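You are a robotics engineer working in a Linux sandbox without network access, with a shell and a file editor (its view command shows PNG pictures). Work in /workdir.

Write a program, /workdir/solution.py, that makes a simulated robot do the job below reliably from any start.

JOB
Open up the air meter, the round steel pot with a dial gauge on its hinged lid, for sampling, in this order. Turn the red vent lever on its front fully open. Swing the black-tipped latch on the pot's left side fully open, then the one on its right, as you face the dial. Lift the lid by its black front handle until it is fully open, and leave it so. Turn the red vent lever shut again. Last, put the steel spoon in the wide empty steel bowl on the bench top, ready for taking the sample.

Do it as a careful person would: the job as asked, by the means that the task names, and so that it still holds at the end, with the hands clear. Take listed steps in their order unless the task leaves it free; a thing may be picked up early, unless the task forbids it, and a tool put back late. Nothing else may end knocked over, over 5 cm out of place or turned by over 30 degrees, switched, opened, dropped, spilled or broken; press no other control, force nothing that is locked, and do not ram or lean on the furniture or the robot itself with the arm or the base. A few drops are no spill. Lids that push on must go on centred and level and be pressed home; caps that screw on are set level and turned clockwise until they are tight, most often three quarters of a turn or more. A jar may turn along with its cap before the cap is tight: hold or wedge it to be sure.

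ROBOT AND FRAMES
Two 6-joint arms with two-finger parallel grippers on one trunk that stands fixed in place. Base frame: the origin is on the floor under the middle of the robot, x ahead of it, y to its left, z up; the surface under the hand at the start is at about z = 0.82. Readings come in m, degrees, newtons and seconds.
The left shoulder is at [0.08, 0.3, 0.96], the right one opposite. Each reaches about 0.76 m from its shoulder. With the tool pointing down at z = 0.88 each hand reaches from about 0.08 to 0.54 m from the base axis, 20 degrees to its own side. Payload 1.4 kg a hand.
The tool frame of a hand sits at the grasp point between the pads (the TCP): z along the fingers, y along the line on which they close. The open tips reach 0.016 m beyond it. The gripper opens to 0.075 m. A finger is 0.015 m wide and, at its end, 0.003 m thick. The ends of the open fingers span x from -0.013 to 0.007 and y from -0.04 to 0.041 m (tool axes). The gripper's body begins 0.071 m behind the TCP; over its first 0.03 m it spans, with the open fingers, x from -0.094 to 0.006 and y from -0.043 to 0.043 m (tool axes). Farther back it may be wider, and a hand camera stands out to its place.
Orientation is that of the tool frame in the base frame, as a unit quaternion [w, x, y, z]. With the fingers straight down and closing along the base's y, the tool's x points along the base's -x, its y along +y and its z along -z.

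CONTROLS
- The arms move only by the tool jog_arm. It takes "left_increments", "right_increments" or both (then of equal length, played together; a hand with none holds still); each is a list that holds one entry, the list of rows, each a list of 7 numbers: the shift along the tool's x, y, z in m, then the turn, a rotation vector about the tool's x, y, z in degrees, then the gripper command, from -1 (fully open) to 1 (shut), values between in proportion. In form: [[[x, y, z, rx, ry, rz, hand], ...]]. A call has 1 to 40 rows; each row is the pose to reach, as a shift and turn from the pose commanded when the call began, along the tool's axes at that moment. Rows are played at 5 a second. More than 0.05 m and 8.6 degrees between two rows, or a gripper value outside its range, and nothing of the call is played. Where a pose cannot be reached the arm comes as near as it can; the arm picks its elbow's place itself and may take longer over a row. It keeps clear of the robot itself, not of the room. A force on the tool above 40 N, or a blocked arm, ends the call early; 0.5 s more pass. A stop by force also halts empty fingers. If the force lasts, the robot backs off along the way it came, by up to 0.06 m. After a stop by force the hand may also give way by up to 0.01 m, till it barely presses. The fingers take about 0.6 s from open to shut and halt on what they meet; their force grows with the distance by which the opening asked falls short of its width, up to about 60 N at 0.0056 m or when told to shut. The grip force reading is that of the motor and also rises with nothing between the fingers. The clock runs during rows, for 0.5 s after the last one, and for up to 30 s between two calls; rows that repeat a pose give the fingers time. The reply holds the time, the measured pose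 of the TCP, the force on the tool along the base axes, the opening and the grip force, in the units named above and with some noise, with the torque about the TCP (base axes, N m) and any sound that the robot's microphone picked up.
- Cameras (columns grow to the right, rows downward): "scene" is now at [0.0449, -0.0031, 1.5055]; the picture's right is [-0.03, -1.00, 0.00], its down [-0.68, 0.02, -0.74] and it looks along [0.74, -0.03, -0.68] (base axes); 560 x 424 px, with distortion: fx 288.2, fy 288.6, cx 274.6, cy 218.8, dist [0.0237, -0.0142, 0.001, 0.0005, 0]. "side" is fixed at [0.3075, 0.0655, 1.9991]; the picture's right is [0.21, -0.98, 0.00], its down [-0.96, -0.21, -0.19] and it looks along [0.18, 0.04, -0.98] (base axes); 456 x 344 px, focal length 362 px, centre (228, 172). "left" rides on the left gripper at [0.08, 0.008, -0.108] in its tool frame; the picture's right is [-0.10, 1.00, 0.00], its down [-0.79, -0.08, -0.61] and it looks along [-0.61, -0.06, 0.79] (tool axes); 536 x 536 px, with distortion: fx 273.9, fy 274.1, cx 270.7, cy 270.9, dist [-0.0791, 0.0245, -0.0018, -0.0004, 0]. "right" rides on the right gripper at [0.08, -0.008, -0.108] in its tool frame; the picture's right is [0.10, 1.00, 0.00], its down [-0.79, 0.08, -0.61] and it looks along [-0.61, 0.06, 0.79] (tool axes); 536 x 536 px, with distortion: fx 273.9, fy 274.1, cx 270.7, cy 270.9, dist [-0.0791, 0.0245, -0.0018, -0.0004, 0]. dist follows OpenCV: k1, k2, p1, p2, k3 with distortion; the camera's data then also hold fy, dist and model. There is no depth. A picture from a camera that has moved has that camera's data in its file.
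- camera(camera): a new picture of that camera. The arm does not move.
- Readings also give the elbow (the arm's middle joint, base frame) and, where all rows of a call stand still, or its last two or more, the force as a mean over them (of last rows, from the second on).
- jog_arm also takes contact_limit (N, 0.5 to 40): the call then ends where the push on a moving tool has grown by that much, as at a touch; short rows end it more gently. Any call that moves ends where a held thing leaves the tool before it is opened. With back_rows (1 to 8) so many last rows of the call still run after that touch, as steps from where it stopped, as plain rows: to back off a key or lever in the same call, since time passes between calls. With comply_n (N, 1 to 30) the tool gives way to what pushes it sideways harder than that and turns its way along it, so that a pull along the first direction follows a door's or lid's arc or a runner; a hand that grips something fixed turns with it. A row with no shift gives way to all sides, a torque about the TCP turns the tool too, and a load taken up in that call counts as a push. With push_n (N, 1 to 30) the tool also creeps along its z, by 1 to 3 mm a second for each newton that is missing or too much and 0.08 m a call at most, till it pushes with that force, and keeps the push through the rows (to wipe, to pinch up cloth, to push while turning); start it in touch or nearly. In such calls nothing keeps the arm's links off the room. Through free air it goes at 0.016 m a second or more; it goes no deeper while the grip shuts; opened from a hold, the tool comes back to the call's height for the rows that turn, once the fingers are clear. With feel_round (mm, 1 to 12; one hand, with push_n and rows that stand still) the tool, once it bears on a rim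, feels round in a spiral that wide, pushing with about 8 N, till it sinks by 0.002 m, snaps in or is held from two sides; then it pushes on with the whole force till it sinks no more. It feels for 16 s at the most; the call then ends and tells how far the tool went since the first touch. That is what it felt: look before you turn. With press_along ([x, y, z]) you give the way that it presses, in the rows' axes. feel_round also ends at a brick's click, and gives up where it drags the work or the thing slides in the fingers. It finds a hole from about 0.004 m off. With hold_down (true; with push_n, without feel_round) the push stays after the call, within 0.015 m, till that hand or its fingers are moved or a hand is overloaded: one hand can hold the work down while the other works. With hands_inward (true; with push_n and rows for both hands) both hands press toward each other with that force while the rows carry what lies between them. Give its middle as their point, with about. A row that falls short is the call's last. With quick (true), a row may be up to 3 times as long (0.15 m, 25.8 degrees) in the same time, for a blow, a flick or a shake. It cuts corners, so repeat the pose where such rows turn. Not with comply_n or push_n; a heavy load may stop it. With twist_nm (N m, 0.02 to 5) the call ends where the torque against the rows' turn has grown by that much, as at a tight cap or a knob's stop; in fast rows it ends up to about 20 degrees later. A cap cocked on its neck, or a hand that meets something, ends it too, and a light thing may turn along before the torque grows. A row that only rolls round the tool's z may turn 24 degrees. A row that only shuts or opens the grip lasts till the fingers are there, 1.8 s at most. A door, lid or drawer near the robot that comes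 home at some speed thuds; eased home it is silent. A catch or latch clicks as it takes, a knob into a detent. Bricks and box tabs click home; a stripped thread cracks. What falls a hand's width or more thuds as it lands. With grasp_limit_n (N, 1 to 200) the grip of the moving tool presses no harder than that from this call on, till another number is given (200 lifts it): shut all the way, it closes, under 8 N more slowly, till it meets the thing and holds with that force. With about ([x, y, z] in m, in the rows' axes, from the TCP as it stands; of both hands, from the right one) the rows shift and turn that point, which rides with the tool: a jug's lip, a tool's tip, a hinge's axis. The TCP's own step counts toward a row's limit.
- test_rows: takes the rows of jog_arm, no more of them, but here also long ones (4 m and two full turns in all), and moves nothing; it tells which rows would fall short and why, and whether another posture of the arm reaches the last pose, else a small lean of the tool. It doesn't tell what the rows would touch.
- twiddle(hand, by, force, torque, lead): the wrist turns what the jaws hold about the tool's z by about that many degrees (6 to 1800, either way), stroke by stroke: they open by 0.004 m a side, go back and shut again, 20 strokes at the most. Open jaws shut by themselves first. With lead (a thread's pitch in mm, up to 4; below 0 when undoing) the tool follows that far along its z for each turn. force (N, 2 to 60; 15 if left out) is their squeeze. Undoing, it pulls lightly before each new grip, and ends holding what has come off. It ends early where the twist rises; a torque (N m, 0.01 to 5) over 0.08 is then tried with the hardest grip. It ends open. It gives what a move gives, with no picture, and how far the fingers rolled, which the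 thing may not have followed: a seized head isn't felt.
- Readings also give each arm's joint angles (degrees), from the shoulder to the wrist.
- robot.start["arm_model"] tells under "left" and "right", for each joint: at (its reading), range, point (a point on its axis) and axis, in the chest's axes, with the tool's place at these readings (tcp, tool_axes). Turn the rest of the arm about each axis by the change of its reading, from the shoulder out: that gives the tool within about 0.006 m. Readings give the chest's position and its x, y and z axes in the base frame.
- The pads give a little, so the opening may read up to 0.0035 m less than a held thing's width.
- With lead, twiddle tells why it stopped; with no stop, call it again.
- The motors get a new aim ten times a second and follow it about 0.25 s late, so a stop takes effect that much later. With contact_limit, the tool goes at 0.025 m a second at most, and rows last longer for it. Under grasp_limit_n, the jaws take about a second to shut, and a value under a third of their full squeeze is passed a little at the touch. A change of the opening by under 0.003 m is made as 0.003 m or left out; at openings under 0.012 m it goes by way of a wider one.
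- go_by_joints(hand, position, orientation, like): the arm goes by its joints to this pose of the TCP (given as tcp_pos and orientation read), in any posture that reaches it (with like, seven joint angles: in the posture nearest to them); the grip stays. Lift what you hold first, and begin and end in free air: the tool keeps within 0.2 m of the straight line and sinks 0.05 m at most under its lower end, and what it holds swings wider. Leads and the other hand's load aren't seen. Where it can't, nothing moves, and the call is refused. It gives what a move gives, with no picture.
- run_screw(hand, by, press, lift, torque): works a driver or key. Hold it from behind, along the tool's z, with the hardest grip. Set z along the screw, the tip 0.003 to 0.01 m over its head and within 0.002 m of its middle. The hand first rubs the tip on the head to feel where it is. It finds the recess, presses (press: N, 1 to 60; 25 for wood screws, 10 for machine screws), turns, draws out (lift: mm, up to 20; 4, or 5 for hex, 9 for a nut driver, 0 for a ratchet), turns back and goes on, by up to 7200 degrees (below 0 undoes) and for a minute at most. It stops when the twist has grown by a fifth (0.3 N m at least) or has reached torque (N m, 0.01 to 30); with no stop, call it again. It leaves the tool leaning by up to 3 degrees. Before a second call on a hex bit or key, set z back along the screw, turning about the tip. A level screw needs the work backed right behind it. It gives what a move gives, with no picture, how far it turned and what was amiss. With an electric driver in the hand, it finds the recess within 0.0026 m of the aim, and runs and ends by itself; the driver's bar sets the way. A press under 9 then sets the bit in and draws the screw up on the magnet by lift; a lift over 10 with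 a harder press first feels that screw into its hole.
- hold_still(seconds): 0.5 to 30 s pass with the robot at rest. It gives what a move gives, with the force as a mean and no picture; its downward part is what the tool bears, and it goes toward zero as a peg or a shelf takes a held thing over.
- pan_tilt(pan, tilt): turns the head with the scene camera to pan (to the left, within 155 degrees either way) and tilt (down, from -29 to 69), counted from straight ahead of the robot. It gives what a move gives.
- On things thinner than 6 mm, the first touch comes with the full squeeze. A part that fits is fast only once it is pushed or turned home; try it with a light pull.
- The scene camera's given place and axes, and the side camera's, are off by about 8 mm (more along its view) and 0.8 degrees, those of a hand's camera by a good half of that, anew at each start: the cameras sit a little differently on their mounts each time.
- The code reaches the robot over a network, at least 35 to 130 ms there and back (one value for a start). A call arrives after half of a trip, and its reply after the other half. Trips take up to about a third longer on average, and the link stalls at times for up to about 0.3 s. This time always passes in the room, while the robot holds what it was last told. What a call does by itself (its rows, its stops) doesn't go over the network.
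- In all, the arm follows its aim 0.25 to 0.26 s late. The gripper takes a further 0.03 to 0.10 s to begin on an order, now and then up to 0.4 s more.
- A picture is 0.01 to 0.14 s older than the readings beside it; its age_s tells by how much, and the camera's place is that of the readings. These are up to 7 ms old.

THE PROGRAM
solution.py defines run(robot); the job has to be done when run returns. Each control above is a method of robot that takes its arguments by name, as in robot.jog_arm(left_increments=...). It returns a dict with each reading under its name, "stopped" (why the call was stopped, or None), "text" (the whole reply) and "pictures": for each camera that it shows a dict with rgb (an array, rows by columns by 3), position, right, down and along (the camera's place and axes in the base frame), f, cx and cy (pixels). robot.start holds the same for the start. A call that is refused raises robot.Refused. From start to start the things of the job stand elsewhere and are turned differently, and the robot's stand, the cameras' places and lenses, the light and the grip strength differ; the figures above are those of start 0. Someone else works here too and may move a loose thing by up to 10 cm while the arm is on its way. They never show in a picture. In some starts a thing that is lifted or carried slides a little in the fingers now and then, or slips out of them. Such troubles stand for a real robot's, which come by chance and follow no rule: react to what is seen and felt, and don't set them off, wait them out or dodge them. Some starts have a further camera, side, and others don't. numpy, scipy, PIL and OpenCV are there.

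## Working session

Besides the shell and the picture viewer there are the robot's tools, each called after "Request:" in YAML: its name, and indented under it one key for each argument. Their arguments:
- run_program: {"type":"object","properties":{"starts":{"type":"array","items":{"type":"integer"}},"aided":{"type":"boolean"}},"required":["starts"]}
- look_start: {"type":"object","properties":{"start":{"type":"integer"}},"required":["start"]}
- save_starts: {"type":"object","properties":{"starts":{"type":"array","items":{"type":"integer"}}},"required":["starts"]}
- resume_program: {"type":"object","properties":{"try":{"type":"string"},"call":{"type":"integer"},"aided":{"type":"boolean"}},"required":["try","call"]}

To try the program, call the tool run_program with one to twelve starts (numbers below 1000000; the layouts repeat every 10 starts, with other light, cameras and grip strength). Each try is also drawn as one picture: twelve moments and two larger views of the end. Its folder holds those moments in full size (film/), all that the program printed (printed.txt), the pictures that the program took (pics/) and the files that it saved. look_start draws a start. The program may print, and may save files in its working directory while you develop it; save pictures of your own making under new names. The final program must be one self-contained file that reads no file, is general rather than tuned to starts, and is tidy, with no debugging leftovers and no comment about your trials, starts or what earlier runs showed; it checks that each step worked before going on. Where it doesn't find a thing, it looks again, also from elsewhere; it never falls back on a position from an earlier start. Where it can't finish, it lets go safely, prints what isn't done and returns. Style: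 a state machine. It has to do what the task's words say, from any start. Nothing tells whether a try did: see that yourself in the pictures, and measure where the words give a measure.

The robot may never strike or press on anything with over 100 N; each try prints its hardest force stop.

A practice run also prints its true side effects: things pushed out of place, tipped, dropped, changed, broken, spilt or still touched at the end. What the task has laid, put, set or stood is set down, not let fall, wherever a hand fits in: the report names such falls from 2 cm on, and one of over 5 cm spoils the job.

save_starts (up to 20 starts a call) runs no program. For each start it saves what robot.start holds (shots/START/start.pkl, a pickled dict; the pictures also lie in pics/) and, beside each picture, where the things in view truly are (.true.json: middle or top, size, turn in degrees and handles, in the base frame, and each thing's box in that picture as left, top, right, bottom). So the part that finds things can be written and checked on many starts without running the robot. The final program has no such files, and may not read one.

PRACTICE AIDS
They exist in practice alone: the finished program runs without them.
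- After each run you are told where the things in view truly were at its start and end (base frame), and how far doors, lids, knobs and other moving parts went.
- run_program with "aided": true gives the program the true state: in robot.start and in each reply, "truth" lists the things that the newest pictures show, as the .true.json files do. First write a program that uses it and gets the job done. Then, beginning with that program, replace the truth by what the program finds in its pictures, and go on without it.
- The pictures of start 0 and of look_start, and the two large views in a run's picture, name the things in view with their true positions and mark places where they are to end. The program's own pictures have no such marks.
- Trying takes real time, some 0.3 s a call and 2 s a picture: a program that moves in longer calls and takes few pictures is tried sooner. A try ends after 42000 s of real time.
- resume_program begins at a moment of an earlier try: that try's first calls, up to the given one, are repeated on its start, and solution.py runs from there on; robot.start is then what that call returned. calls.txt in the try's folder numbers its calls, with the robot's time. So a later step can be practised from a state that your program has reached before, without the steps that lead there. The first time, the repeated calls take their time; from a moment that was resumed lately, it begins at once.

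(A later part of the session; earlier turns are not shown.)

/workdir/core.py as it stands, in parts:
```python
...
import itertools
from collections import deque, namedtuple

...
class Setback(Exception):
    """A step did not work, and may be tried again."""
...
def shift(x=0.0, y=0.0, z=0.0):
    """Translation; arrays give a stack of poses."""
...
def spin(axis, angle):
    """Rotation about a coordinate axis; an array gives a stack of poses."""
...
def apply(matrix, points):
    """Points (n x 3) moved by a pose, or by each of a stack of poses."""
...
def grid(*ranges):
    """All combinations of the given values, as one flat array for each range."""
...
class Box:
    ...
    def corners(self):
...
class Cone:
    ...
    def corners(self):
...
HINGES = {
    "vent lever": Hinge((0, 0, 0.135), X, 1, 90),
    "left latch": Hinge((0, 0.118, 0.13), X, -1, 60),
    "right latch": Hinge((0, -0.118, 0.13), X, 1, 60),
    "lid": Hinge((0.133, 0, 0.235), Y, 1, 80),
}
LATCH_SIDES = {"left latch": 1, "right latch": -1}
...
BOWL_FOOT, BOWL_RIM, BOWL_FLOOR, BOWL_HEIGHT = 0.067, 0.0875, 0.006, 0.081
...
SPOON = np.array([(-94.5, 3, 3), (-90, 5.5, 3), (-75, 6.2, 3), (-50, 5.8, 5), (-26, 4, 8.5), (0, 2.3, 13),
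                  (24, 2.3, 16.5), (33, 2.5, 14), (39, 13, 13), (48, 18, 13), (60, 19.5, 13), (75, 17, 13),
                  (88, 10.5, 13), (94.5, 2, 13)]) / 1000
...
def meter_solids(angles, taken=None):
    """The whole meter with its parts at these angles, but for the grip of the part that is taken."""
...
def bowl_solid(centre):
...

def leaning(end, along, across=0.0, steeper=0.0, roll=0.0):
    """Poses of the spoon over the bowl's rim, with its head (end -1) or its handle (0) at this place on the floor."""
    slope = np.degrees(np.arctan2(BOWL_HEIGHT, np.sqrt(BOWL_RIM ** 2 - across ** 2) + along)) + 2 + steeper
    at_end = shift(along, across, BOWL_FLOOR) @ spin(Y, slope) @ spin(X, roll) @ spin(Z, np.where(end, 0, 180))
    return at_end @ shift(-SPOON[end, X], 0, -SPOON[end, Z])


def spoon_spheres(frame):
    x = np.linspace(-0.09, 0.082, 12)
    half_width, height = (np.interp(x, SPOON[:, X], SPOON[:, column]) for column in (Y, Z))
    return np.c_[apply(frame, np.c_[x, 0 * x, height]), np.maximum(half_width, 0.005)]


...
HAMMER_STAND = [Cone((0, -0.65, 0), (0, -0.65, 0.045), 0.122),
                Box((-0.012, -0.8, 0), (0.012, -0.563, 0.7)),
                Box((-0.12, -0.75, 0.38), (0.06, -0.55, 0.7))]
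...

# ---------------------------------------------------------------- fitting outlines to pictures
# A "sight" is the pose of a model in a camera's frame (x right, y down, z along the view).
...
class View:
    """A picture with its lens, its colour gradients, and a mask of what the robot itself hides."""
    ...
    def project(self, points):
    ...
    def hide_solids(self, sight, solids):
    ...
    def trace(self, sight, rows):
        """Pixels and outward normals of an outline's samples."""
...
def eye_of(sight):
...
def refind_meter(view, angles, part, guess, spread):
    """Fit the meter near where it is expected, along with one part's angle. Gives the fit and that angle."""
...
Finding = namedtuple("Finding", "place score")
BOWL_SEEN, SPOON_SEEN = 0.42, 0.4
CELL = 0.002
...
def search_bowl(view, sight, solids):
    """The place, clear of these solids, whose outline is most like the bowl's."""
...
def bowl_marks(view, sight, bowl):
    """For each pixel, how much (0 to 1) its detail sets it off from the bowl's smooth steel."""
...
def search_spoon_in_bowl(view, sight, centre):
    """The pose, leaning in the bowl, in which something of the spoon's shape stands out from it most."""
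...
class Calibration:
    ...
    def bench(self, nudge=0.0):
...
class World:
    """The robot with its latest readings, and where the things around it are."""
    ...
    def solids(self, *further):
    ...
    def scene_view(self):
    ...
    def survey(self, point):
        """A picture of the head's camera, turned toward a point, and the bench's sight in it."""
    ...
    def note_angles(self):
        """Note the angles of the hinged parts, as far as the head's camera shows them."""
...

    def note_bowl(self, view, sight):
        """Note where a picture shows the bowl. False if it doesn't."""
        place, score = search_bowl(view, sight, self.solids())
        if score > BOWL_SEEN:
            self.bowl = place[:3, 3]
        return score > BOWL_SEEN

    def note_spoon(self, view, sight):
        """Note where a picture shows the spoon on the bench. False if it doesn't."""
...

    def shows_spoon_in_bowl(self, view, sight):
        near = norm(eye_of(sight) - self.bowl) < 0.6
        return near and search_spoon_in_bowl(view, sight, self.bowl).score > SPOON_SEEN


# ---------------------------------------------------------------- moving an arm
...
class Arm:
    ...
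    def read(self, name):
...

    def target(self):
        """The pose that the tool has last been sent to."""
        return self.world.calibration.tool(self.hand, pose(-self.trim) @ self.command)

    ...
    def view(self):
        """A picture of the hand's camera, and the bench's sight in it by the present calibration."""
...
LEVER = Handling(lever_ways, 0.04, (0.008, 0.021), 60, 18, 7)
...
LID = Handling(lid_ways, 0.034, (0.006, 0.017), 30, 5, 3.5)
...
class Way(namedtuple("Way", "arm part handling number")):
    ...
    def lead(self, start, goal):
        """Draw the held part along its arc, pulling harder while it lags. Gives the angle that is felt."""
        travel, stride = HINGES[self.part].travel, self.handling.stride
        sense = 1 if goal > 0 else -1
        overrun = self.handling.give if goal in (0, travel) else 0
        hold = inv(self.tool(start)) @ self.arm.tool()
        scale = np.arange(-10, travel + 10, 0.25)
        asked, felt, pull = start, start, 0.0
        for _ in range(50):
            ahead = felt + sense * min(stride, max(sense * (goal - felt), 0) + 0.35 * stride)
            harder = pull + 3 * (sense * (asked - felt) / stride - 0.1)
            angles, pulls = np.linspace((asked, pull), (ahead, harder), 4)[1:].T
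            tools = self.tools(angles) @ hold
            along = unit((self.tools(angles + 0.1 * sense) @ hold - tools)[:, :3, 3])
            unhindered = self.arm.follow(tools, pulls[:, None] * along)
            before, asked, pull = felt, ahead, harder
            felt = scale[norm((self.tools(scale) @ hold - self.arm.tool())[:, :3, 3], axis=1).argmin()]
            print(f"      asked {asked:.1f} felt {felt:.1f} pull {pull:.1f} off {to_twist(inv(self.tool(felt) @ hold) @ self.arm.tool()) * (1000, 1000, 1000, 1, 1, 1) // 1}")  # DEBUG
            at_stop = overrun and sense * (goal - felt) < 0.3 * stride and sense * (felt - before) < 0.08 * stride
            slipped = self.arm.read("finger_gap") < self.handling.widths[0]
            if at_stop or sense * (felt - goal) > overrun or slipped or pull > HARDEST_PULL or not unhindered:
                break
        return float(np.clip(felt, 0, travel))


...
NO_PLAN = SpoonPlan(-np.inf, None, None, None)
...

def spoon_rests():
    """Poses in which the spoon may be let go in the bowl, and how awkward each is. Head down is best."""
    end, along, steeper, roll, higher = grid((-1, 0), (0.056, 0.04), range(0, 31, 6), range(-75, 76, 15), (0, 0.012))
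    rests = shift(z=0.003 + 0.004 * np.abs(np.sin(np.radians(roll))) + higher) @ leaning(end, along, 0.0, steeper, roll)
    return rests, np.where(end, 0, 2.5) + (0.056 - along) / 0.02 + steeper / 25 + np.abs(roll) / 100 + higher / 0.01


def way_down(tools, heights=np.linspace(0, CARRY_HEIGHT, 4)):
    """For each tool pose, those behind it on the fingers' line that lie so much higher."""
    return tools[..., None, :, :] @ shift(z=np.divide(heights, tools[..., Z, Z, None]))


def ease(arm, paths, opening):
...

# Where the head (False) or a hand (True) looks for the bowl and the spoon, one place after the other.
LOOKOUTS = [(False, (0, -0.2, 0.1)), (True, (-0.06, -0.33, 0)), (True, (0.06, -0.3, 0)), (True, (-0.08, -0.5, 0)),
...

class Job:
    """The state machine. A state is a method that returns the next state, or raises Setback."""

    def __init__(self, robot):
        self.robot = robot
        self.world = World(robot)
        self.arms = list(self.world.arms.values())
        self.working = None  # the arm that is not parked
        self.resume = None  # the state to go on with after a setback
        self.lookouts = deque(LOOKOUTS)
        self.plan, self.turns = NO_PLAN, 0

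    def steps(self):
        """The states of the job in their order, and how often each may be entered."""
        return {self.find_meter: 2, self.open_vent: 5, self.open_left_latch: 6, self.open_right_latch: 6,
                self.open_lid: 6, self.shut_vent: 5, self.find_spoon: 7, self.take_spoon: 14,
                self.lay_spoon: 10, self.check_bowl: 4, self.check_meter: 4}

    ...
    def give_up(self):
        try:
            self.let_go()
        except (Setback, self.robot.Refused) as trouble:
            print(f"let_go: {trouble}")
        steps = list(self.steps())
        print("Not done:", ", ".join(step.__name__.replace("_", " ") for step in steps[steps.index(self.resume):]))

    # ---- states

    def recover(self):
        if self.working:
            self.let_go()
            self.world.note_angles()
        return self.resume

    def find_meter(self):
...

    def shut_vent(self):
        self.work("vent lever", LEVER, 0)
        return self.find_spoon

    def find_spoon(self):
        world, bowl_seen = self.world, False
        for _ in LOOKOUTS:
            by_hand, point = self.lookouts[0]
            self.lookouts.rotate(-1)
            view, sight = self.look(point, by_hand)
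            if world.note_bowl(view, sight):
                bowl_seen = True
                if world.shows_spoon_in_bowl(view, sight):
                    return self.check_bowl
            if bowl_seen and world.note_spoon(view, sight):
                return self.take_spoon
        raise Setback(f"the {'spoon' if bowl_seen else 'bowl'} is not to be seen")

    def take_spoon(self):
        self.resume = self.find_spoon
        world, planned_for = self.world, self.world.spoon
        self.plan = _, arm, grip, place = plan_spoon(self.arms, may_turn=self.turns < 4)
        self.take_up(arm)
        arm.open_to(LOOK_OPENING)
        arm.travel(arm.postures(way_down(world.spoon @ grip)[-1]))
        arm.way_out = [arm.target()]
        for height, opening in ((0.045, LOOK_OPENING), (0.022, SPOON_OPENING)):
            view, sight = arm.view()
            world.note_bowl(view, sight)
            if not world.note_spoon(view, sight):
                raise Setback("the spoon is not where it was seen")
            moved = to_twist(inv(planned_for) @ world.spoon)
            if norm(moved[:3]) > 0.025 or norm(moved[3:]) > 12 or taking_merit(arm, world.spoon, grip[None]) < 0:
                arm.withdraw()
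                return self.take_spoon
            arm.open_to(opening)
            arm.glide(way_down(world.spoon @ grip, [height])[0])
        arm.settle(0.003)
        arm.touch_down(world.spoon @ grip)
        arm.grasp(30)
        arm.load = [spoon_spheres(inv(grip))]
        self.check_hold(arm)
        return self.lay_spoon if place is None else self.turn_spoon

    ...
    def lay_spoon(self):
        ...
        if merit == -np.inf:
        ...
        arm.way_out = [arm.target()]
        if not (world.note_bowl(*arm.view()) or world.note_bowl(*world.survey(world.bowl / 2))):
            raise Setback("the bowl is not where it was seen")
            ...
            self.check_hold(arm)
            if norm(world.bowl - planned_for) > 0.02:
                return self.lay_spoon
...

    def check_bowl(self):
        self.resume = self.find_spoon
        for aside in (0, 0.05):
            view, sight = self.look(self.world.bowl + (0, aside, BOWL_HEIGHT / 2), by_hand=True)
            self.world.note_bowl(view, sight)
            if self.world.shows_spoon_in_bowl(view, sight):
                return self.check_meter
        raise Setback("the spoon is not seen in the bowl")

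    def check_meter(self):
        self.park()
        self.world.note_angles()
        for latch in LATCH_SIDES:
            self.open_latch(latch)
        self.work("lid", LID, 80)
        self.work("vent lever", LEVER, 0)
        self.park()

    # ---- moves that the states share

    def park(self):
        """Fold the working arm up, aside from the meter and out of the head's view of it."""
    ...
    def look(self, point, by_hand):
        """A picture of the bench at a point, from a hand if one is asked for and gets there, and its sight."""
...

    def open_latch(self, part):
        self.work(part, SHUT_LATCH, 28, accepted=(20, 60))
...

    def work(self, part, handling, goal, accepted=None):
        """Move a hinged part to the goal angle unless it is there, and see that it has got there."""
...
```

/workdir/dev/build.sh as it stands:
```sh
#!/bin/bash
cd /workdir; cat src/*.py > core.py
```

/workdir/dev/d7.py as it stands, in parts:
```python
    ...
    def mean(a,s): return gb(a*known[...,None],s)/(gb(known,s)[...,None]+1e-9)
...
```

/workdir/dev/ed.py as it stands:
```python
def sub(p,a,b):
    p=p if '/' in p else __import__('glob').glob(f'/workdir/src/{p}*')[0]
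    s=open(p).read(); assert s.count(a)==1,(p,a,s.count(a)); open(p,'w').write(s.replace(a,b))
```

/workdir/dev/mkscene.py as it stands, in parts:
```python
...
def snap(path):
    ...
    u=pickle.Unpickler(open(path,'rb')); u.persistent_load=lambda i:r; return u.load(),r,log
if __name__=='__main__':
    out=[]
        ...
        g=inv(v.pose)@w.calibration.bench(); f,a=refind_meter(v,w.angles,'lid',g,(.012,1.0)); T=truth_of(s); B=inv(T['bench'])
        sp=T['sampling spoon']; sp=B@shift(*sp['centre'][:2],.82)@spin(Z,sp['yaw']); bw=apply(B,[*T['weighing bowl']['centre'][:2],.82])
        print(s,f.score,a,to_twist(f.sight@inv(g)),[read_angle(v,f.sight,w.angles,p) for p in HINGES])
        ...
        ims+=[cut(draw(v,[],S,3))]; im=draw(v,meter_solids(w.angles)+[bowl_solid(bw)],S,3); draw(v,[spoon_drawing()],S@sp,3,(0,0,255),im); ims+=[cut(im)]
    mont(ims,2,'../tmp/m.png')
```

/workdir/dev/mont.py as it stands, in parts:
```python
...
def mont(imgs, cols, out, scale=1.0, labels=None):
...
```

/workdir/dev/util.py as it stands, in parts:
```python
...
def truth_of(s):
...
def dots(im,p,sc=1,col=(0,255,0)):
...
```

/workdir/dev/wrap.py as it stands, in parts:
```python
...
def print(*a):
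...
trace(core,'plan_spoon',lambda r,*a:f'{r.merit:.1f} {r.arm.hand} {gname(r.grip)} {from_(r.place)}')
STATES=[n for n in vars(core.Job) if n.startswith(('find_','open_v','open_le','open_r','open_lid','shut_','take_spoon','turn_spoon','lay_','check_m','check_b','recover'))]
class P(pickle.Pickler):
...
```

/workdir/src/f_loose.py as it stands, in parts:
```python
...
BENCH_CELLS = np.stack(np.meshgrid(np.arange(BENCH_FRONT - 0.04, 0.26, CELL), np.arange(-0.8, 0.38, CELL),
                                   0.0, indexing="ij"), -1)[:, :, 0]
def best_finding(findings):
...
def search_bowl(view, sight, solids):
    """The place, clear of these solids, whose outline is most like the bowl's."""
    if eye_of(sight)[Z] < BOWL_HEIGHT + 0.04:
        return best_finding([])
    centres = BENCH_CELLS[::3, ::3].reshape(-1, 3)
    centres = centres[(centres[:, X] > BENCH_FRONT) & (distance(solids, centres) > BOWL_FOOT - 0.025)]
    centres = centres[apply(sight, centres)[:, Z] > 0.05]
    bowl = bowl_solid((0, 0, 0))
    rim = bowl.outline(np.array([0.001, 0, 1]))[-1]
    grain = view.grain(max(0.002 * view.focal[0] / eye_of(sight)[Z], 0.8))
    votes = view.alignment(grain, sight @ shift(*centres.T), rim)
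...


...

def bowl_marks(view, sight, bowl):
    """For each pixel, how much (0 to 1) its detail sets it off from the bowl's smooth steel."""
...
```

```bash
cd /workdir; grep -n -B12 -A8 STOP runs/012_start3/trace.txt | cut -c1-170; echo; grep -E '==|plan_spoon|search_|^[a-z]|grasp' runs/012_start3/trace.txt | sed -n '/find_spoon/,$p' | sed -e 's/ ([0-9.]*s)//; s/  */ /g; s/\. / /g; s/search_//; s/ after//; s/ t[0-9.]* p.*gap/ gap/' | awk '/==/{printf "\n"}{printf "%s;", $0}' | cut -c1-330
```

```text
204-#123 lead l t204.9 p[-19 -6 485] e[-1 -11 -11] r[2 2 -1] F[-8 -2 -5] gap11.8/30 T 90.0 60.0 60.0 59.1 
205-      asked 59.8 felt 59.8 pull 10.0 off [ 0. -2. -1.  0. -1.  0.]
206-#124 lead l t206.1 p[3 -6 497] e[-5 -10 1] r[2 -0 -1] F[-8 -1 -3] gap11.5/28 T 90.0 60.0 60.0 64.1 
207-      asked 64.8 felt 64.8 pull 9.7 off [ 0. -2.  0.  0. -1.  1.]
208-#125 lead l t207.3 p[26 -6 508] e[-11 -10 12] r[1 -2 -1] F[-11 -1 -2] gap11.5/28 T 90.0 60.0 60.0 68.8 
209-      asked 69.8 felt 69.8 pull 9.4 off [ 0. -3. -1.  0. -1.  1.]
210-#126 lead l t208.6 p[49 -6 516] e[-17 -10 24] r[1 -4 -1] F[-11 -1 -3] gap11.5/28 T 90.0 60.0 60.0 73.5 
211-      asked 74.8 felt 74.5 pull 9.1 off [ 0. -3.  0.  0. -1.  0.]
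212-#127 lead l t209.8 p[73 -6 523] e[-21 -10 36] r[1 -5 -1] F[-10 -1 -0] gap11.2/27 T 90.0 60.0 60.0 78.3 
213-      asked 79.5 felt 79.2 pull 9.0 off [ 0. -4.  1.  1. -1.  1.]
214-#128 lead l t211.1 p[84 -6 525] e[-25 -10 41] r[1 -7 -2] F[-23 0 -8] gap11.2/27 T 90.0 60.0 60.0 80.0 
215-      asked 81.8 felt 81.5 pull 8.8 off [ 0. -4.  0.  1. -1.  1.]
216:#129 lead l t212.6 p[85 -8 528] e[-30 -11 47] r[1 -8 -2] F[-11 0 -5] gap10.9/27 T 90.0 60.0 60.0 80.0 STOP stopped in row 3 (left hand): the force on the tool passed 
217-      asked 83.2 felt 81.8 pull 8.7 off [ 2. -7.  2.  3.  0.  1.]
218-#130 relax l t213.9 p[85 -8 528] e[-0 0 0] r[0 -0 0] F[-9 1 -4] gap10.9/26 T 90.0 60.0 60.0 80.0 
219-#131 open_to l t215.6 p[79 -10 536] e[-6 -2 8] r[0 -2 -1] F[-1 -1 -1] gap33.6/0 T 90.0 60.0 60.0 80.0 
220-#132 glide l t217.2 p[45 -6 498] e[2 1 -2] r[-0 0 -0] F[12 -2 4] gap33.6/0 T 90.0 60.0 60.0 80.0 
221-#133 open_to l t219.2 p[34 -9 510] e[-9 -1 10] r[0 -3 -1] F[-13 2 -5] gap74.5/0 T 90.0 60.0 60.0 80.0 
222-#134 view T 90.0 60.0 60.0 80.0 
223-   refind_meter 0.85 lid 80.0->80.0 [-3.  -0.   1.3] [ 1.3 -0.3 -0.6] (1.4s)
224-   update [ 0.512  0.662  0.822 45.402] [ 0.2 -0.3  0.9  0.2  1.   0.6] left [-1.5  0.1  2.6] [-0.   0.4  0.1] (0.0s)


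 == find_spoon 153; bowl 0.67 [-103 -445.] 0; spoon 0.54 [ -41 -187.] 177;
 == take_spoon 156; plan_spoon 3.0 left s9 lean-12 tilt36 f1 [ -81 -227.] 117; bowl 0.37 [ 97 -499.] 0; spoon 0.49 [ -47 -184.] 177; bowl 0.00 None; spoon 0.50 [ -43 -182.] 177;#166 grasp l gap5.6/31 T spoon=[0.617, 0.495, 0.829]/-139.0/10 ;
 == turn_spoon 166;
 == take_spoon 171; plan_spoon 4.6 left s-14 lean-12 tilt27 f1 None; bowl 0.46 [ 188 -673.] 0; spoon 0.67 [ -81 -231.] 120; bowl 0.35 [ 82 -408.] 0; spoon 0.68 [ -78 -236.] 120;#181 grasp l gap8.1/37 T spoon=[0.625, 0.437, 0.829]/162.0/12 ;
 == lay_spoon 181;lay_spoon: the spoon can't be brought into the bowl as it is held;
 == recover 181;
 == find_spoon 189; bowl 0.76 [ -92 -445.] 0; spoon_in_bowl 0.36 [-115 -430.] -32; spoon 0.52 [ -82 -234.] 120;
 == take_spoon 192; plan_spoon 4.4 left s-14 lean-12 tilt27 f1 None; bowl 0.53 [ 190 -687.] 0; spoon 0.68 [ -83 -228.] 121; bowl 0.39 [ 85 -446.] 0; spoon 0.67 [ -81 -229.] 121;#202 grasp l gap7.6/36 T spoon=[0.62, 0.438, 0.829]/163.0/13 ;
 == lay_spoon 202;lay_spoon: the spoon can't be brought into the bowl as it is held;
 == recover 202;
 == find_spoon 210; bowl 0.76 [ -93 -448.] 0; spoon_in_bowl 0.35 [-121 -436.] -44; spoon 0.45 [ 122 -592.] 125;
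 == take_spoon 213;take_spoon: no arm can take the spoon to the bowl;
 == recover 213;
 == find_spoon 216; bowl 0.81 [ -96 -446.] 0; spoon_in_bowl 0.38 [-124 -380.] -32; spoon 0.25 [-106 -353.] -133; bowl 0.68 [ -92 -433.] 0; spoon_in_bowl 0.32 [ -80 -388.] -116; spoon 0.63 [ -81 -215.] 118;
 == take_spoon 220; plan_spoon 4.6 left s-14 lean-12 tilt27 f1 None; bowl 0.49 [ 187 -683.] 0; spoon 0.63 [ -81 -224.] 118; bowl 0.33 [ 81 -444.] 0; spoon 0.62 [ -80 -227.] 117;#230 grasp l gap7.6/38 T spoon=[0.619, 0.44, 0.829]/162.0/12 ;
 == lay_spoon 230;lay_spoon: the spoon can't be brought into the bowl as it is held;
 == recover 230;
 == find_spoon 238; bowl 0.71 [-102 -444.] 0; spoon 0.55 [ -78 -218.] 118;
 == take_spoon 240; plan_spoon 4.6 left s-14 lean-12 tilt27 f1 None; bowl 0.48 [ 187 -683.] 0; spoon 0.67 [ -83 -225.] 120; bowl 0.36 [ 84 -444.] 0; spoon 0.66 [ -84 -223.] 120;#250 grasp l gap7.6/41 T spoon=[0.614, 0.44, 0.829]/162.0/14 ;
 == lay_spoon 250;lay_spoon: the spoon can't be brought into the bowl as it is held;
 == recover 250;
 == find_spoon 258; bowl 0.25 [263 345.] 0; bowl 0.70 [-101 -444.] 0; spoon 0.56 [ -98 -209.] 122;
 == take_spoon 264; plan_spoon 4.6 left s-14 lean-12 tilt27 f1 None; bowl 0.41 [ 165 -656.] 0; spoon 0.63 [ -90 -215.] 121; bowl 0.31 [ 84 -385.] 0; spoon 0.67 [ -88 -220.] 121;#274 grasp l gap7.6/40 T spoon=[0.609, 0.441, 0.829]/164.0/14 ;
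 == lay_spoon 274; bowl 0.29 [ 137 -510.] 0; bowl 0.56 [-102 -439.] 0; bowl 0.00 None;
 == check_bowl 286; bowl 0.78 [ -97 -444.] 0; spoon_in_bowl 0.59 [-128 -406.] 138;
 == check_meter 289;
```

```bash
cd /workdir; cat > dev/sp.sh <<'E'
#!/bin/bash
# compact spoon-stage trace of runs matching $1
for r in /workdir/runs/$1*; do echo -n "$(basename $r): "
grep -E '==|plan_spoon|search_|^[a-z]|grasp|STOP' $r/trace.txt | sed -n '/_spoon/,$p' | sed -e 's/ ([0-9.]*s)//; s/  */ /g; s/\. / /g; s/\.\]/]/g; s/search_//; s/ after//; s/ t[0-9.]* p.*gap/ gap/; s/\] 0$/]/; s/_spoon//; s/\[ /[/g; s/spoon_in_bowl/in/; s/ T spoon=.*\/\(.*\) $/ tilt\1/' | cut -c1-150 | tr '\n' ';'; echo; done
E
cat > dev/mt.sh <<'E'
#!/bin/bash
# compact meter-stage summary: least fit score, grasp gaps, hardest pull and force per state
for r in /workdir/runs/$1*; do python3 - $r <<'P'
import sys,re,numpy as np
t=open(sys.argv[1]+'/trace.txt').read(); o=sys.argv[1].split('/')[-1]+' f'+'/'.join(re.findall(r'(?:fit_fingers|search_meter) 0(\S+)',t))
for part in t.split(' == ')[1:]:
    if not part.startswith(('open','shut')): continue
    sc=[float(x) for x in re.findall(r'refind_meter (\S+)',part)]; pull=[float(x) for x in re.findall(r'pull (\S+)',part)]
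    F=[np.linalg.norm(list(map(float,x.split()))) for x in re.findall(r'lead .* F\[(.*?)\]',part)]
    g=re.findall(r'grasp .*gap(\d+)',part)
    o+=f" | {part[5:8]} s{min(sc,default=0):.2f} g{'/'.join(g)} p{max(pull,default=0):.0f} F{max(F,default=0):.0f}"
print(o)
P
done
E
chmod +x dev/*.sh; dev/mt.sh 012; dev/sp.sh '012_start[046]'
```

```text
012_start0 f.82/.83/.91 | ven s0.82 g15 p2 F10 | lef s0.63 g28/46 p6 F9 | rig s0.71 g28/47 p8 F13 | lid s0.79 g11 p13 F31 | ven s0.87 g16 p0 F9
012_start3 f.81/.83 | ven s0.79 g16 p3 F9 | lef s0.74 g29/47 p8 F13 | rig s0.80 g29/47 p7 F16 | lid s0.77 g11 p14 F24 | ven s0.83 g16 p0 F7
012_start4 f.83/.78/.86 | ven s0.77 g16 p2 F6 | lef s0.74 g28/47 p10 F14 | rig s0.75 g29/47 p8 F13 | lid s0.72 g12 p14 F23 | ven s0.80 g16 p1 F9
012_start6 f.79/.83/.87 | ven s0.82 g16 p1 F9 | lef s0.73 g29/47 p9 F10 | rig s0.67 g28/47 p5 F13 | lid s0.78 g12 p12 F15 | ven s0.86 g17 p0 F9
012_start0:  == find 163; bowl 0.79 [-38 -441]; spoon 0.60 [-52 -253] -46; == take 166; plan 5.6 right s-12 lean12 tilt-14 f1 None; bowl 0.30 [-37 -436]; spoon 0.58 [-58 -245] -41; bowl 0.24 [-177 -23]; spoon 0.61 [-54 -249] -44;#176 grasp r gap8.1/30 tilt11; == lay 176; bowl 0.62 [-37 -439]; bowl 0.60 [-36 -439]; == check_bowl 186; bowl 0.74 [-36 -439]; in 0.62 [-19 -406] -102; == check_meter 189;
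012_start4:  == find 160; bowl 0.77 [-51 -444]; spoon 0.58 [-77 -260] -171; == take 163; plan 3.2 left s-14 lean25 tilt27 f1 None; bowl 0.67 [-40 -448]; spoon 0.58 [-75 -260] -171; bowl 0.00 None; spoon 0.58 [-76 -260] -172;#174 grasp l gap7.4/43 tilt16; == lay 174; bowl 0.37 [-111 -805]; bowl 0.62 [-50 -443]; bowl 0.00 None; == check_bowl 185; bowl 0.72 [-42 -447]; in 0.46 [-23 -469] 119; == check_meter 188;
012_start6:  == find 158; bowl 0.77 [-75 -421]; spoon 0.63 [-124 -197] -105; == take 161; plan 5.4 right s12 lean0 tilt14 f1 None; bowl 0.31 [174 -89]; spoon 0.57 [-125 -194] -102; bowl 0.29 [155 -118]; spoon 0.59 [-124 -194] -103;#171 grasp r gap5.8/31 tilt13; == lay 171; bowl 0.47 [-66 -423]; bowl 0.00 None; == check_bowl 181; bowl 0.69 [-73 -421]; in 0.71 [-36 -417] -156; == check_meter 184;
```

View /workdir/runs/012_start4/film.png

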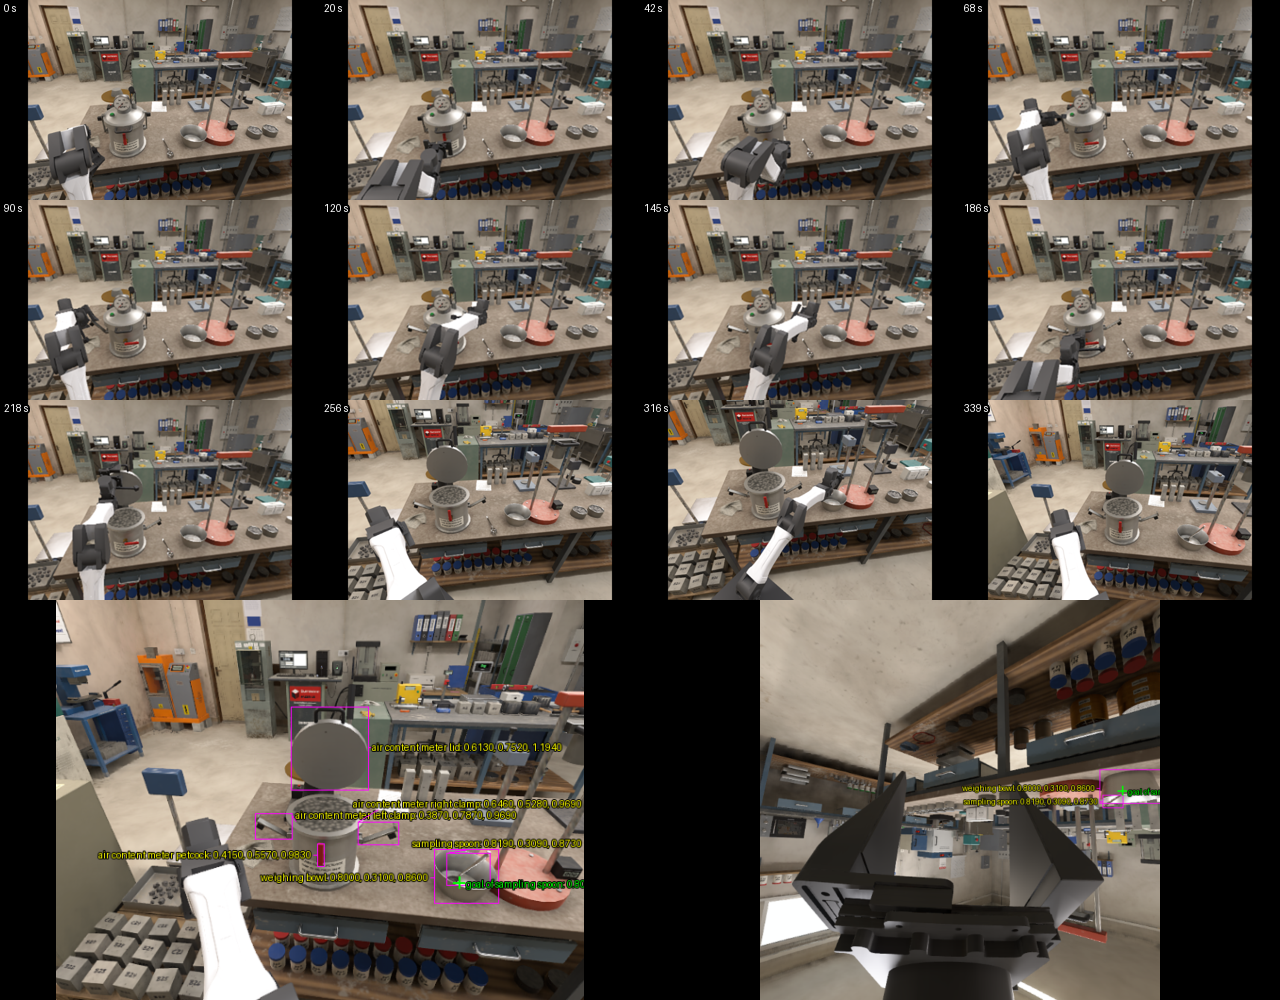

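```bash
cd /workdir/dev; cat > mkviews.py <<'E'
"""collects all spoon-stage views of runs into tmp/views/RUN.pkl: (n, cam, state, picture, hidden, sight, true spoon, true bowl, held)"""
from mkscene import *
import re
core.print=lambda *a:None
os.makedirs('../tmp/views',exist_ok=True)
def collect(run):
    snaps=sorted(glob.glob(run+'/snap_*'),key=lambda p:(int(p[:-4].split('_')[-1]),os.path.getmtime(p))); out=[]
    s=int(run.split('start')[1]); B=inv(truth_of(s)['bench']); T=dict(truth_of(s))
    first=next(k for k,p in enumerate(snaps) if 'spoon' in p or 'bowl' in p); snaps=snaps[first:]; ns=[int(p[:-4].split('_')[-1]) for p in snaps]
    job,r,log=snap(snaps[-1]); w=job.world
    for n,(name,kw,d) in enumerate(log,1):
        if isinstance(d,str): continue
        for t in d.get('truth') or []: T[t['name']]=t
        if name!='camera': w.readings=d; continue
        if n<=ns[0]: continue
        state=os.path.basename([p for p,k in zip(snaps,ns) if k<n][-1])[5:].rsplit('_',1)[0]
        r.camera=lambda **k:d; cam=kw['camera']
        if cam=='scene':
            v=w.scene_view(); g=inv(v.pose)@w.calibration.bench(); S=refind_meter(v,w.angles,'lid',g,(.012,1.0))[0].sight
        else: v,S=w.arms[cam].view()
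        sp=T['sampling spoon']; out.append((n,cam,state,d['pictures'][cam],v.hidden,S,B@shift(*sp['centre'])@shift(z=-.009)@spin(Z,sp['yaw']),apply(B,[*T['weighing bowl']['centre'][:2],.82])))
    pickle.dump(out,open(f'../tmp/views/{os.path.basename(run)}.pkl','wb'))
def views(pat='*'):
    for f in sorted(glob.glob(f'/workdir/tmp/views/{pat}.pkl')):
        for n,cam,state,pic,hid,S,sp,bw in pickle.load(open(f,'rb')):
            v=View(pic); v.hidden=hid.copy(); yield os.path.basename(f)[:-4].replace('_start','s')+f'#{n}{cam[0]}',state,v,S,sp,bw
OPEN=dict(zip(HINGES,(0,60,60,80)))
if __name__=='__main__':
    for pat in sys.argv[1:]:
        for run in glob.glob(f'../runs/{pat}*'): collect(run)
E
python mkviews.py 010 011 012; cat > d10.py <<'E'
from mkviews import *
ims=[]
for name,state,v,S,sp,bw in views():
    if name in sys.argv[1:]:
        c=search_bowl(v,S,meter_solids(OPEN)+HAMMER_STAND).place[:3,3]; f=search_spoon_in_bowl(v,S,c); m=bowl_marks(v,S,bowl_solid(c))
        p=v.project(apply(S,c+(0,0,.07))).astype(int); cut=lambda im:cv2.resize(cv2.getRectSubPix(im,(220,140),tuple(map(float,p))),None,fx=2,fy=2,interpolation=cv2.INTER_CUBIC)[::-1,::-1].copy()
        im=cv2.cvtColor(np.uint8(m*255),cv2.COLOR_GRAY2BGR); dots(im,v.project(apply(S@f.place,SPOON)),1,(0,0,255)); ims+=[cut(v.rgb[...,::-1].astype(np.uint8)),cut(im)]; print(name,f.score)
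mont(ims[::2]+ims[1::2],len(ims)//2,'../tmp/m.png')
E
python d10.py 012s3#192l 012s4#188l 012s3#289l
```

```text
012s3#192l 0.3601622163784768
012s3#289l 0.5858537642508779
012s4#188l 0.4619619070925438
```

View /workdir/tmp/m.png

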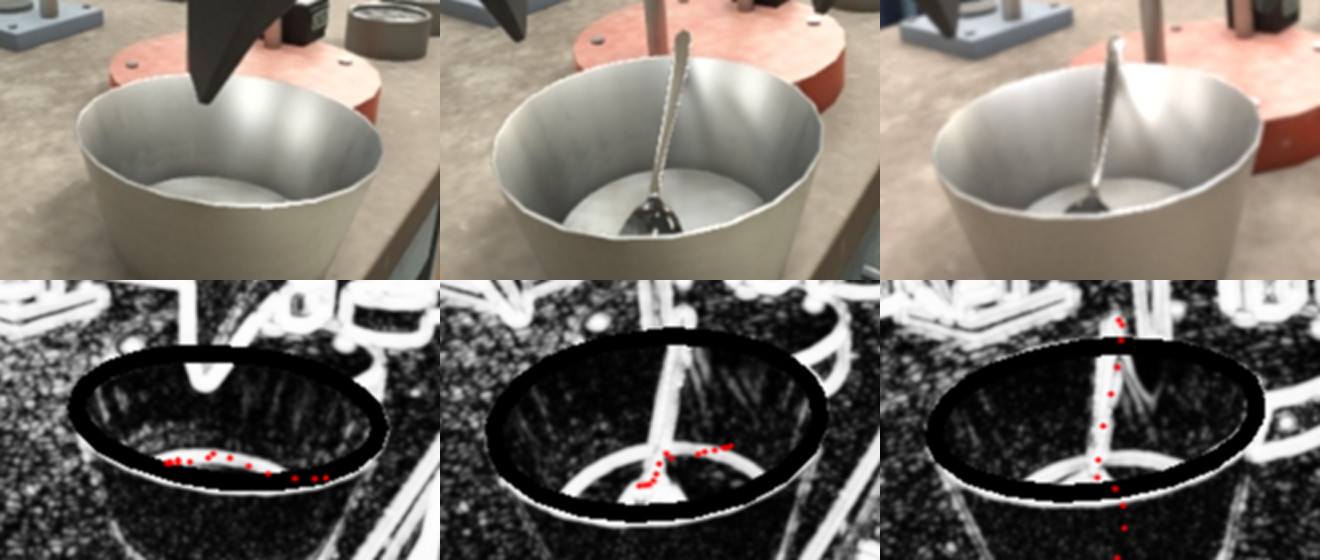

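```bash
cd /workdir; PYTHONPATH=dev python - <<'E'
from ed import sub
s=open('src/f_loose.py').read()
s=s[:s.index('def bowl_marks')]+'''def bowl_filling(view, sight, centre):
    """The share of the bowl's inside, but for its own edges, where something stands out from the smooth steel."""
    foot, rim = np.split(np.rint(view.project(apply(sight, bowl_solid(centre).corners()))).astype(np.int32), 2)
    inside = cv2.polylines(cv2.fillPoly(np.zeros_like(view.hidden), [rim], 1), [foot, rim], True, 0, 11) > view.hidden
    if inside.sum() < 1000:
        return 0.0
    light = np.log(view.rgb + 10)
    detail = cv2.GaussianBlur(light, (0, 0), 0.7) - cv2.GaussianBlur(light, (0, 0), 1.5)
    detail = cv2.GaussianBlur(detail ** 2, (0, 0), 0.8).mean(-1)[inside]
    return np.mean(detail > 25 * np.median(detail))


'''
open('src/f_loose.py','w').write(s)
sub('f_','''    if eye_of(sight)[Z] < BOWL_HEIGHT + 0.04:
        return best_finding([])
    centres = BENCH_CELLS[::3, ::3].reshape(-1, 3)
''','''    eye, centres = eye_of(sight), BENCH_CELLS[::3, ::3].reshape(-1, 3)
''')
sub('f_','''    centres = centres[apply(sight, centres)[:, Z] > 0.05]
''','''    centres = centres[(apply(sight, centres)[:, Z] > 0.05) & (norm(centres - eye, axis=1) < 4 * (eye[Z] - BOWL_HEIGHT))]
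''')
sub('f_','0.002 * view.focal[0] / eye_of(sight)[Z], 0.8','0.002 * view.focal[0] / eye[Z], 0.8')
E
dev/build.sh; cd dev; cat > t_views.py <<'E'
from mkviews import *
last=None
for name,state,v,S,sp,bw in views(sys.argv[1]):
    if state in('recover','check_meter'): continue
    b=search_bowl(v,S,meter_solids(OPEN)+HAMMER_STAND); r,n=name.split('#')
    if r!=last: print('\n'+r,end=': '); last=r
    if b.place is None: continue
    e=(b.place[:2,3]-bw[:2])*1000
    print(n,state[0],'%.2f'%b.score,'FALSE' if norm(e)>25 else '(%.0f %.0f) f%.3f'%(*e,bowl_filling(v,S,b.place[:3,3])),end=' | ')
E
python t_views.py '*'
```

```text
010s2: 166s f 0.77 (-5 0) f0.000 | 170r t 0.66 (3 2) f0.000 | 172r t 0.19 FALSE | 182r l 0.63 (0 1) f0.133 | 188r l 0.54 (1 1) f0.084 | 193r l 0.66 (0 3) f0.127 | 196s l 0.74 (-5 1) f0.000 | 
011s2: 182r l 0.57 (-1 1) f0.104 | 186r l 0.60 (1 1) f0.088 | 191r l 0.62 (-1 2) f0.144 | 194s l 0.65 (-6 0) f0.000 | 
012s0: 166s f 0.79 (-4 1) f0.000 | 169r t 0.30 (-3 6) f0.050 | 171r t 0.24 FALSE | 179r l 0.62 (-3 3) f0.170 | 182r l 0.60 (-2 3) f0.086 | 189r c 0.74 (-2 3) f0.117 | 
012s3: 156s f 0.67 (-9 -0) f0.000 | 159l t 0.27 FALSE | 174l t 0.56 (-5 10) f0.000 | 176l t 0.15 FALSE | 192l f 0.78 (1 -0) f0.001 | 195l t 0.59 (-4 12) f0.000 | 197l t 0.17 FALSE | 213l f 0.76 (0 -3) f0.000 | 218l f 0.81 (-2 -1) f0.000 | 220l f 0.68 (1 11) f0.000 | 223l t 0.54 (-3 9) f0.000 | 225l t 0.15 FALSE | 240s f 0.71 (-8 1) f0.000 | 243l t 0.56 (-7 11) f0.000 | 245l t 0.16 FALSE | 261l f 0.25 FALSE | 264s f 0.70 (-7 1) f0.000 | 267l t 0.30 FALSE | 269l t 0.16 FALSE | 277l l 0.21 FALSE | 279s l 0.56 (-9 5) f0.000 | 289l c 0.78 (1 -1) f0.114 | 
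012s4: 163s f 0.77 (-6 2) f0.000 | 166l t 0.66 (4 -1) f0.001 | 168l t 0.13 FALSE | 177l l 0.21 (6 -19) f0.070 | 179s l 0.62 (-6 4) f0.000 | 188l c 0.74 (5 -1) f0.088 | 
012s6: 161s f 0.77 (-5 2) f0.000 | 164r t 0.31 FALSE | 166r t 0.24 FALSE | 174r l 0.47 (4 -0) f0.090 | 184r c 0.69 (-3 2) f0.133 | 
```

```bash
cd /workdir; PYTHONPATH=dev python - <<'E'
from ed import sub
s=open('src/j_job.py').read()
a=s.index('class Job:'); b=s.index('    # ---- states')
s=s[:a].rstrip('\n')+'''

# The tasks in their order, and how many states may be gone through for each before it is given up.
Task = namedtuple("Task", "words patience")
TASKS = [Task("find the air meter", 4), Task("open the vent", 12), Task("open the left latch", 14),
         Task("open the right latch", 14), Task("open the lid", 14), Task("shut the vent", 12),
         Task("put the spoon in the bowl", 44), Task("make sure that the meter has stayed as it was left", 8)]


class Job:
    """The state machine. A state is a method that returns the next state, or raises Setback."""

    def __init__(self, robot):
        self.robot = robot
        self.world = World(robot)
        self.arms = list(self.world.arms.values())
        self.to_do, self.states_spent = list(TASKS), 0
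        self.working = None  # the arm that is not parked
        self.resume = None  # the state to go on with after a setback
        self.lookouts = deque(LOOKOUTS)
        self.plan, self.turns = NO_PLAN, 0

    def run(self):
        state = self.find_meter
        while self.to_do and self.states_spent < self.to_do[0].patience:
            self.states_spent += 1
            state = self.step(state)
        if self.to_do:
            self.step(self.let_go)
            print("Not done:", "; ".join(task.words for task in self.to_do))

    def step(self, state):
        if state != self.recover:
            self.resume = state
        try:
            return state()
        except (Setback, self.robot.Refused) as trouble:
            print(f"Setback in {state.__name__}: {trouble}")
            return self.recover

    def task_done(self, next_state):
        del self.to_do[0]
        self.states_spent = 0
        return next_state

'''+s[b:]
for n in ('open_vent','open_left_latch','open_right_latch','open_lid','shut_vent'):
    assert s.count(f'return self.{n}\n')==1; s=s.replace(f'return self.{n}\n',f'return self.task_done(self.{n})\n')
a=s.index('    def shut_vent'); b=s.index('    def take_spoon')
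s=s[:a]+'''    def shut_vent(self):
        self.work("vent lever", LEVER, 0)
        return self.task_done(self.find_spoon)

    def find_spoon(self):
        bowl_seen = False
        for _ in LOOKOUTS:
            view, sight = self.look(*next(self.lookouts))
            bowl_seen = self.world.note_bowl(view, sight) or bowl_seen
            if bowl_seen and self.world.note_spoon(view, sight):
                return self.inspect_bowl
        raise Setback(f"the {'spoon' if bowl_seen else 'bowl'} is not to be seen")

    def inspect_bowl(self):
        self.resume = self.find_spoon
        return self.check_bowl if self.sees_spoon_in_bowl() else self.take_spoon

'''+s[b:]
a=s.index('    def check_bowl'); b=s.index('    # ---- moves that')
s=s[:a]+'''    def check_bowl(self):
        self.resume = self.find_spoon
        return self.task_done(self.check_meter) if self.sees_spoon_in_bowl() else self.find_spoon

    def check_meter(self):
        self.park()
        self.world.note_angles()
        for latch in LATCH_SIDES:
            self.open_latch(latch)
        self.work("lid", LID, 80)
        self.work("vent lever", LEVER, 0)
        self.park()
        print("The air meter is open, its vent is shut and the spoon is in the bowl.")
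        return self.task_done(None)

'''+s[b:]
s=s.replace('''    def open_latch(self, part):''','''    def sees_spoon_in_bowl(self):
        """Look into the bowl from close by, which also gives its place best."""
        view, sight = self.look(self.world.bowl + (0, 0, BOWL_HEIGHT / 2), BY_HAND)
        if not self.world.note_bowl(view, sight):
            raise Setback("the bowl is not where it was seen")
        view.hide_solids(sight, meter_solids(self.world.angles))
        return self.plan is not NO_PLAN and bowl_filling(view, sight, self.world.bowl) > SPOON_FILLING

    def open_latch(self, part):''')
a=s.index('# Where the head'); b=s.index('# The tasks in')
s=s[:a]+'''# Where the head or a hand looks for the bowl and the spoon, one place after the other.
BY_HEAD, BY_HAND = False, True
LOOKOUTS = [((0, -0.2, 0.1), BY_HEAD), ((-0.06, -0.28, 0), BY_HAND), ((0.06, -0.3, 0), BY_HAND),
            ((-0.08, -0.5, 0), BY_HAND), ((0, 0.1, 0.1), BY_HEAD), ((-0.12, -0.14, 0), BY_HAND),
            ((-0.06, 0.25, 0), BY_HAND)]

'''+s[b:]
s=s.replace('deque(LOOKOUTS)','itertools.cycle(LOOKOUTS)')
open('src/j_job.py','w').write(s)
sub('a_','from collections import deque, namedtuple','from collections import namedtuple')
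sub('j_','''            world.note_bowl(view, sight)
            if not world.note_spoon''','''            world.note_bowl(view, sight, MOVED)
            if not world.note_spoon''')
sub('j_','''        self.resume = self.find_spoon
        world, planned_for = self.world, self.world.bowl''','''        self.resume = self.check_bowl
        world, planned_for = self.world, self.world.bowl''')
sub('j_','world.note_bowl(*world.survey(world.bowl / 2))','world.note_bowl(*world.survey(world.bowl / 2), MOVED)')
sub('j_','norm(world.bowl - planned_for) > 0.02','norm(world.bowl - planned_for) > MOVED')
sub('j_','norm(moved[:3]) > 0.025','norm(moved[:3]) > MOVED')
sub('j_','# The tasks in their','MOVED = 0.02  # a thing that is seen this far from its noted place has been moved\n\n# The tasks in their')
sub('g_','''    def note_bowl(self, view, sight):
        """Note where a picture shows the bowl. False if it doesn't."""
        place, score = search_bowl(view, sight, self.solids())
        if score > BOWL_SEEN:
''','''    def note_bowl(self, view, sight, least_change=0.0):
        """Note where a picture shows the bowl, if that differs enough from before. False if it isn't shown."""
        place, score = search_bowl(view, sight, self.solids())
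        if score > BOWL_SEEN and (self.bowl is None or norm(place[:3, 3] - self.bowl) > least_change):
''')
sub('g_','''    def shows_spoon_in_bowl(self, view, sight):
        near = norm(eye_of(sight) - self.bowl) < 0.6
        return near and search_spoon_in_bowl(view, sight, self.bowl).score > SPOON_SEEN

''','')
sub('f_','BOWL_SEEN, SPOON_SEEN = 0.42, 0.4','BOWL_SEEN, SPOON_SEEN, SPOON_FILLING = 0.42, 0.4, 0.035')
# leaning() is only needed by the planner again
s=open('src/c_things.py').read(); a=s.index('def leaning'); b=s.index('def spoon_spheres'); open('src/c_things.py','w').write(s[:a]+s[b:])
s=open('src/i_spoon.py').read(); a=s.index('def spoon_rests'); b=s.index('def way_down')
open('src/i_spoon.py','w').write(s[:a]+'''def spoon_rests():
    """Poses of the spoon with one end on the bowl's floor and the other over the rim, and how awkward each is."""
    head_up, off_centre, steeper, roll, higher = grid((0, 1), (0.056, 0.04), range(0, 31, 6), range(-75, 76, 15),
                                                      (0, 0.012))
    slope = np.degrees(np.arctan2(BOWL_HEIGHT, BOWL_RIM + off_centre)) + 2 + steeper
    height = BOWL_FLOOR + 0.003 + 0.004 * np.abs(np.sin(np.radians(roll))) + higher
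    at_end = shift(off_centre, 0, height) @ spin(Y, slope) @ spin(X, roll) @ spin(Z, 180 * head_up)
    awkward = 2.5 * head_up + (0.056 - off_centre) / 0.02 + steeper / 25 + np.abs(roll) / 100 + higher / 0.01
    return at_end @ shift(-SPOON[head_up - 1, X], 0, -SPOON[head_up - 1, Z]), awkward


'''+s[b:])
sub('h_','''            at_stop = overrun and sense * (goal - felt) < 0.3 * stride and sense * (felt - before) < 0.08 * stride
''','''            halted = sense * (goal - felt) < 0.3 * stride and sense * (felt - before) < 0.08 * stride
            resisted = sense * (goal - felt) <= 0 and -along[-1] @ self.arm.force() > pull + 10
            at_stop = overrun and (halted or resisted)
''')
sub('g_','''    def target(self):''','''    def force(self):
        return self.read("wrist_force") @ self.world.calibration.bench()[:3, :3]

    def target(self):''')
sub('dev/wrap.py',"'check_b','recover'","'check_b','inspect_','recover'")
E
cat dev/build.sh; cat > dev/final.sh <<'E'
#!/bin/bash
cd /workdir; dev/build.sh; grep -v '# DEBUG' core.py > solution.py; python -c "import ast;ast.parse(open('solution.py').read())"
E
chmod +x dev/final.sh; dev/final.sh; wc solution.py
```

```text
#!/bin/bash
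cd /workdir; cat src/*.py > core.py
 1695  9875 82766 solution.py
```

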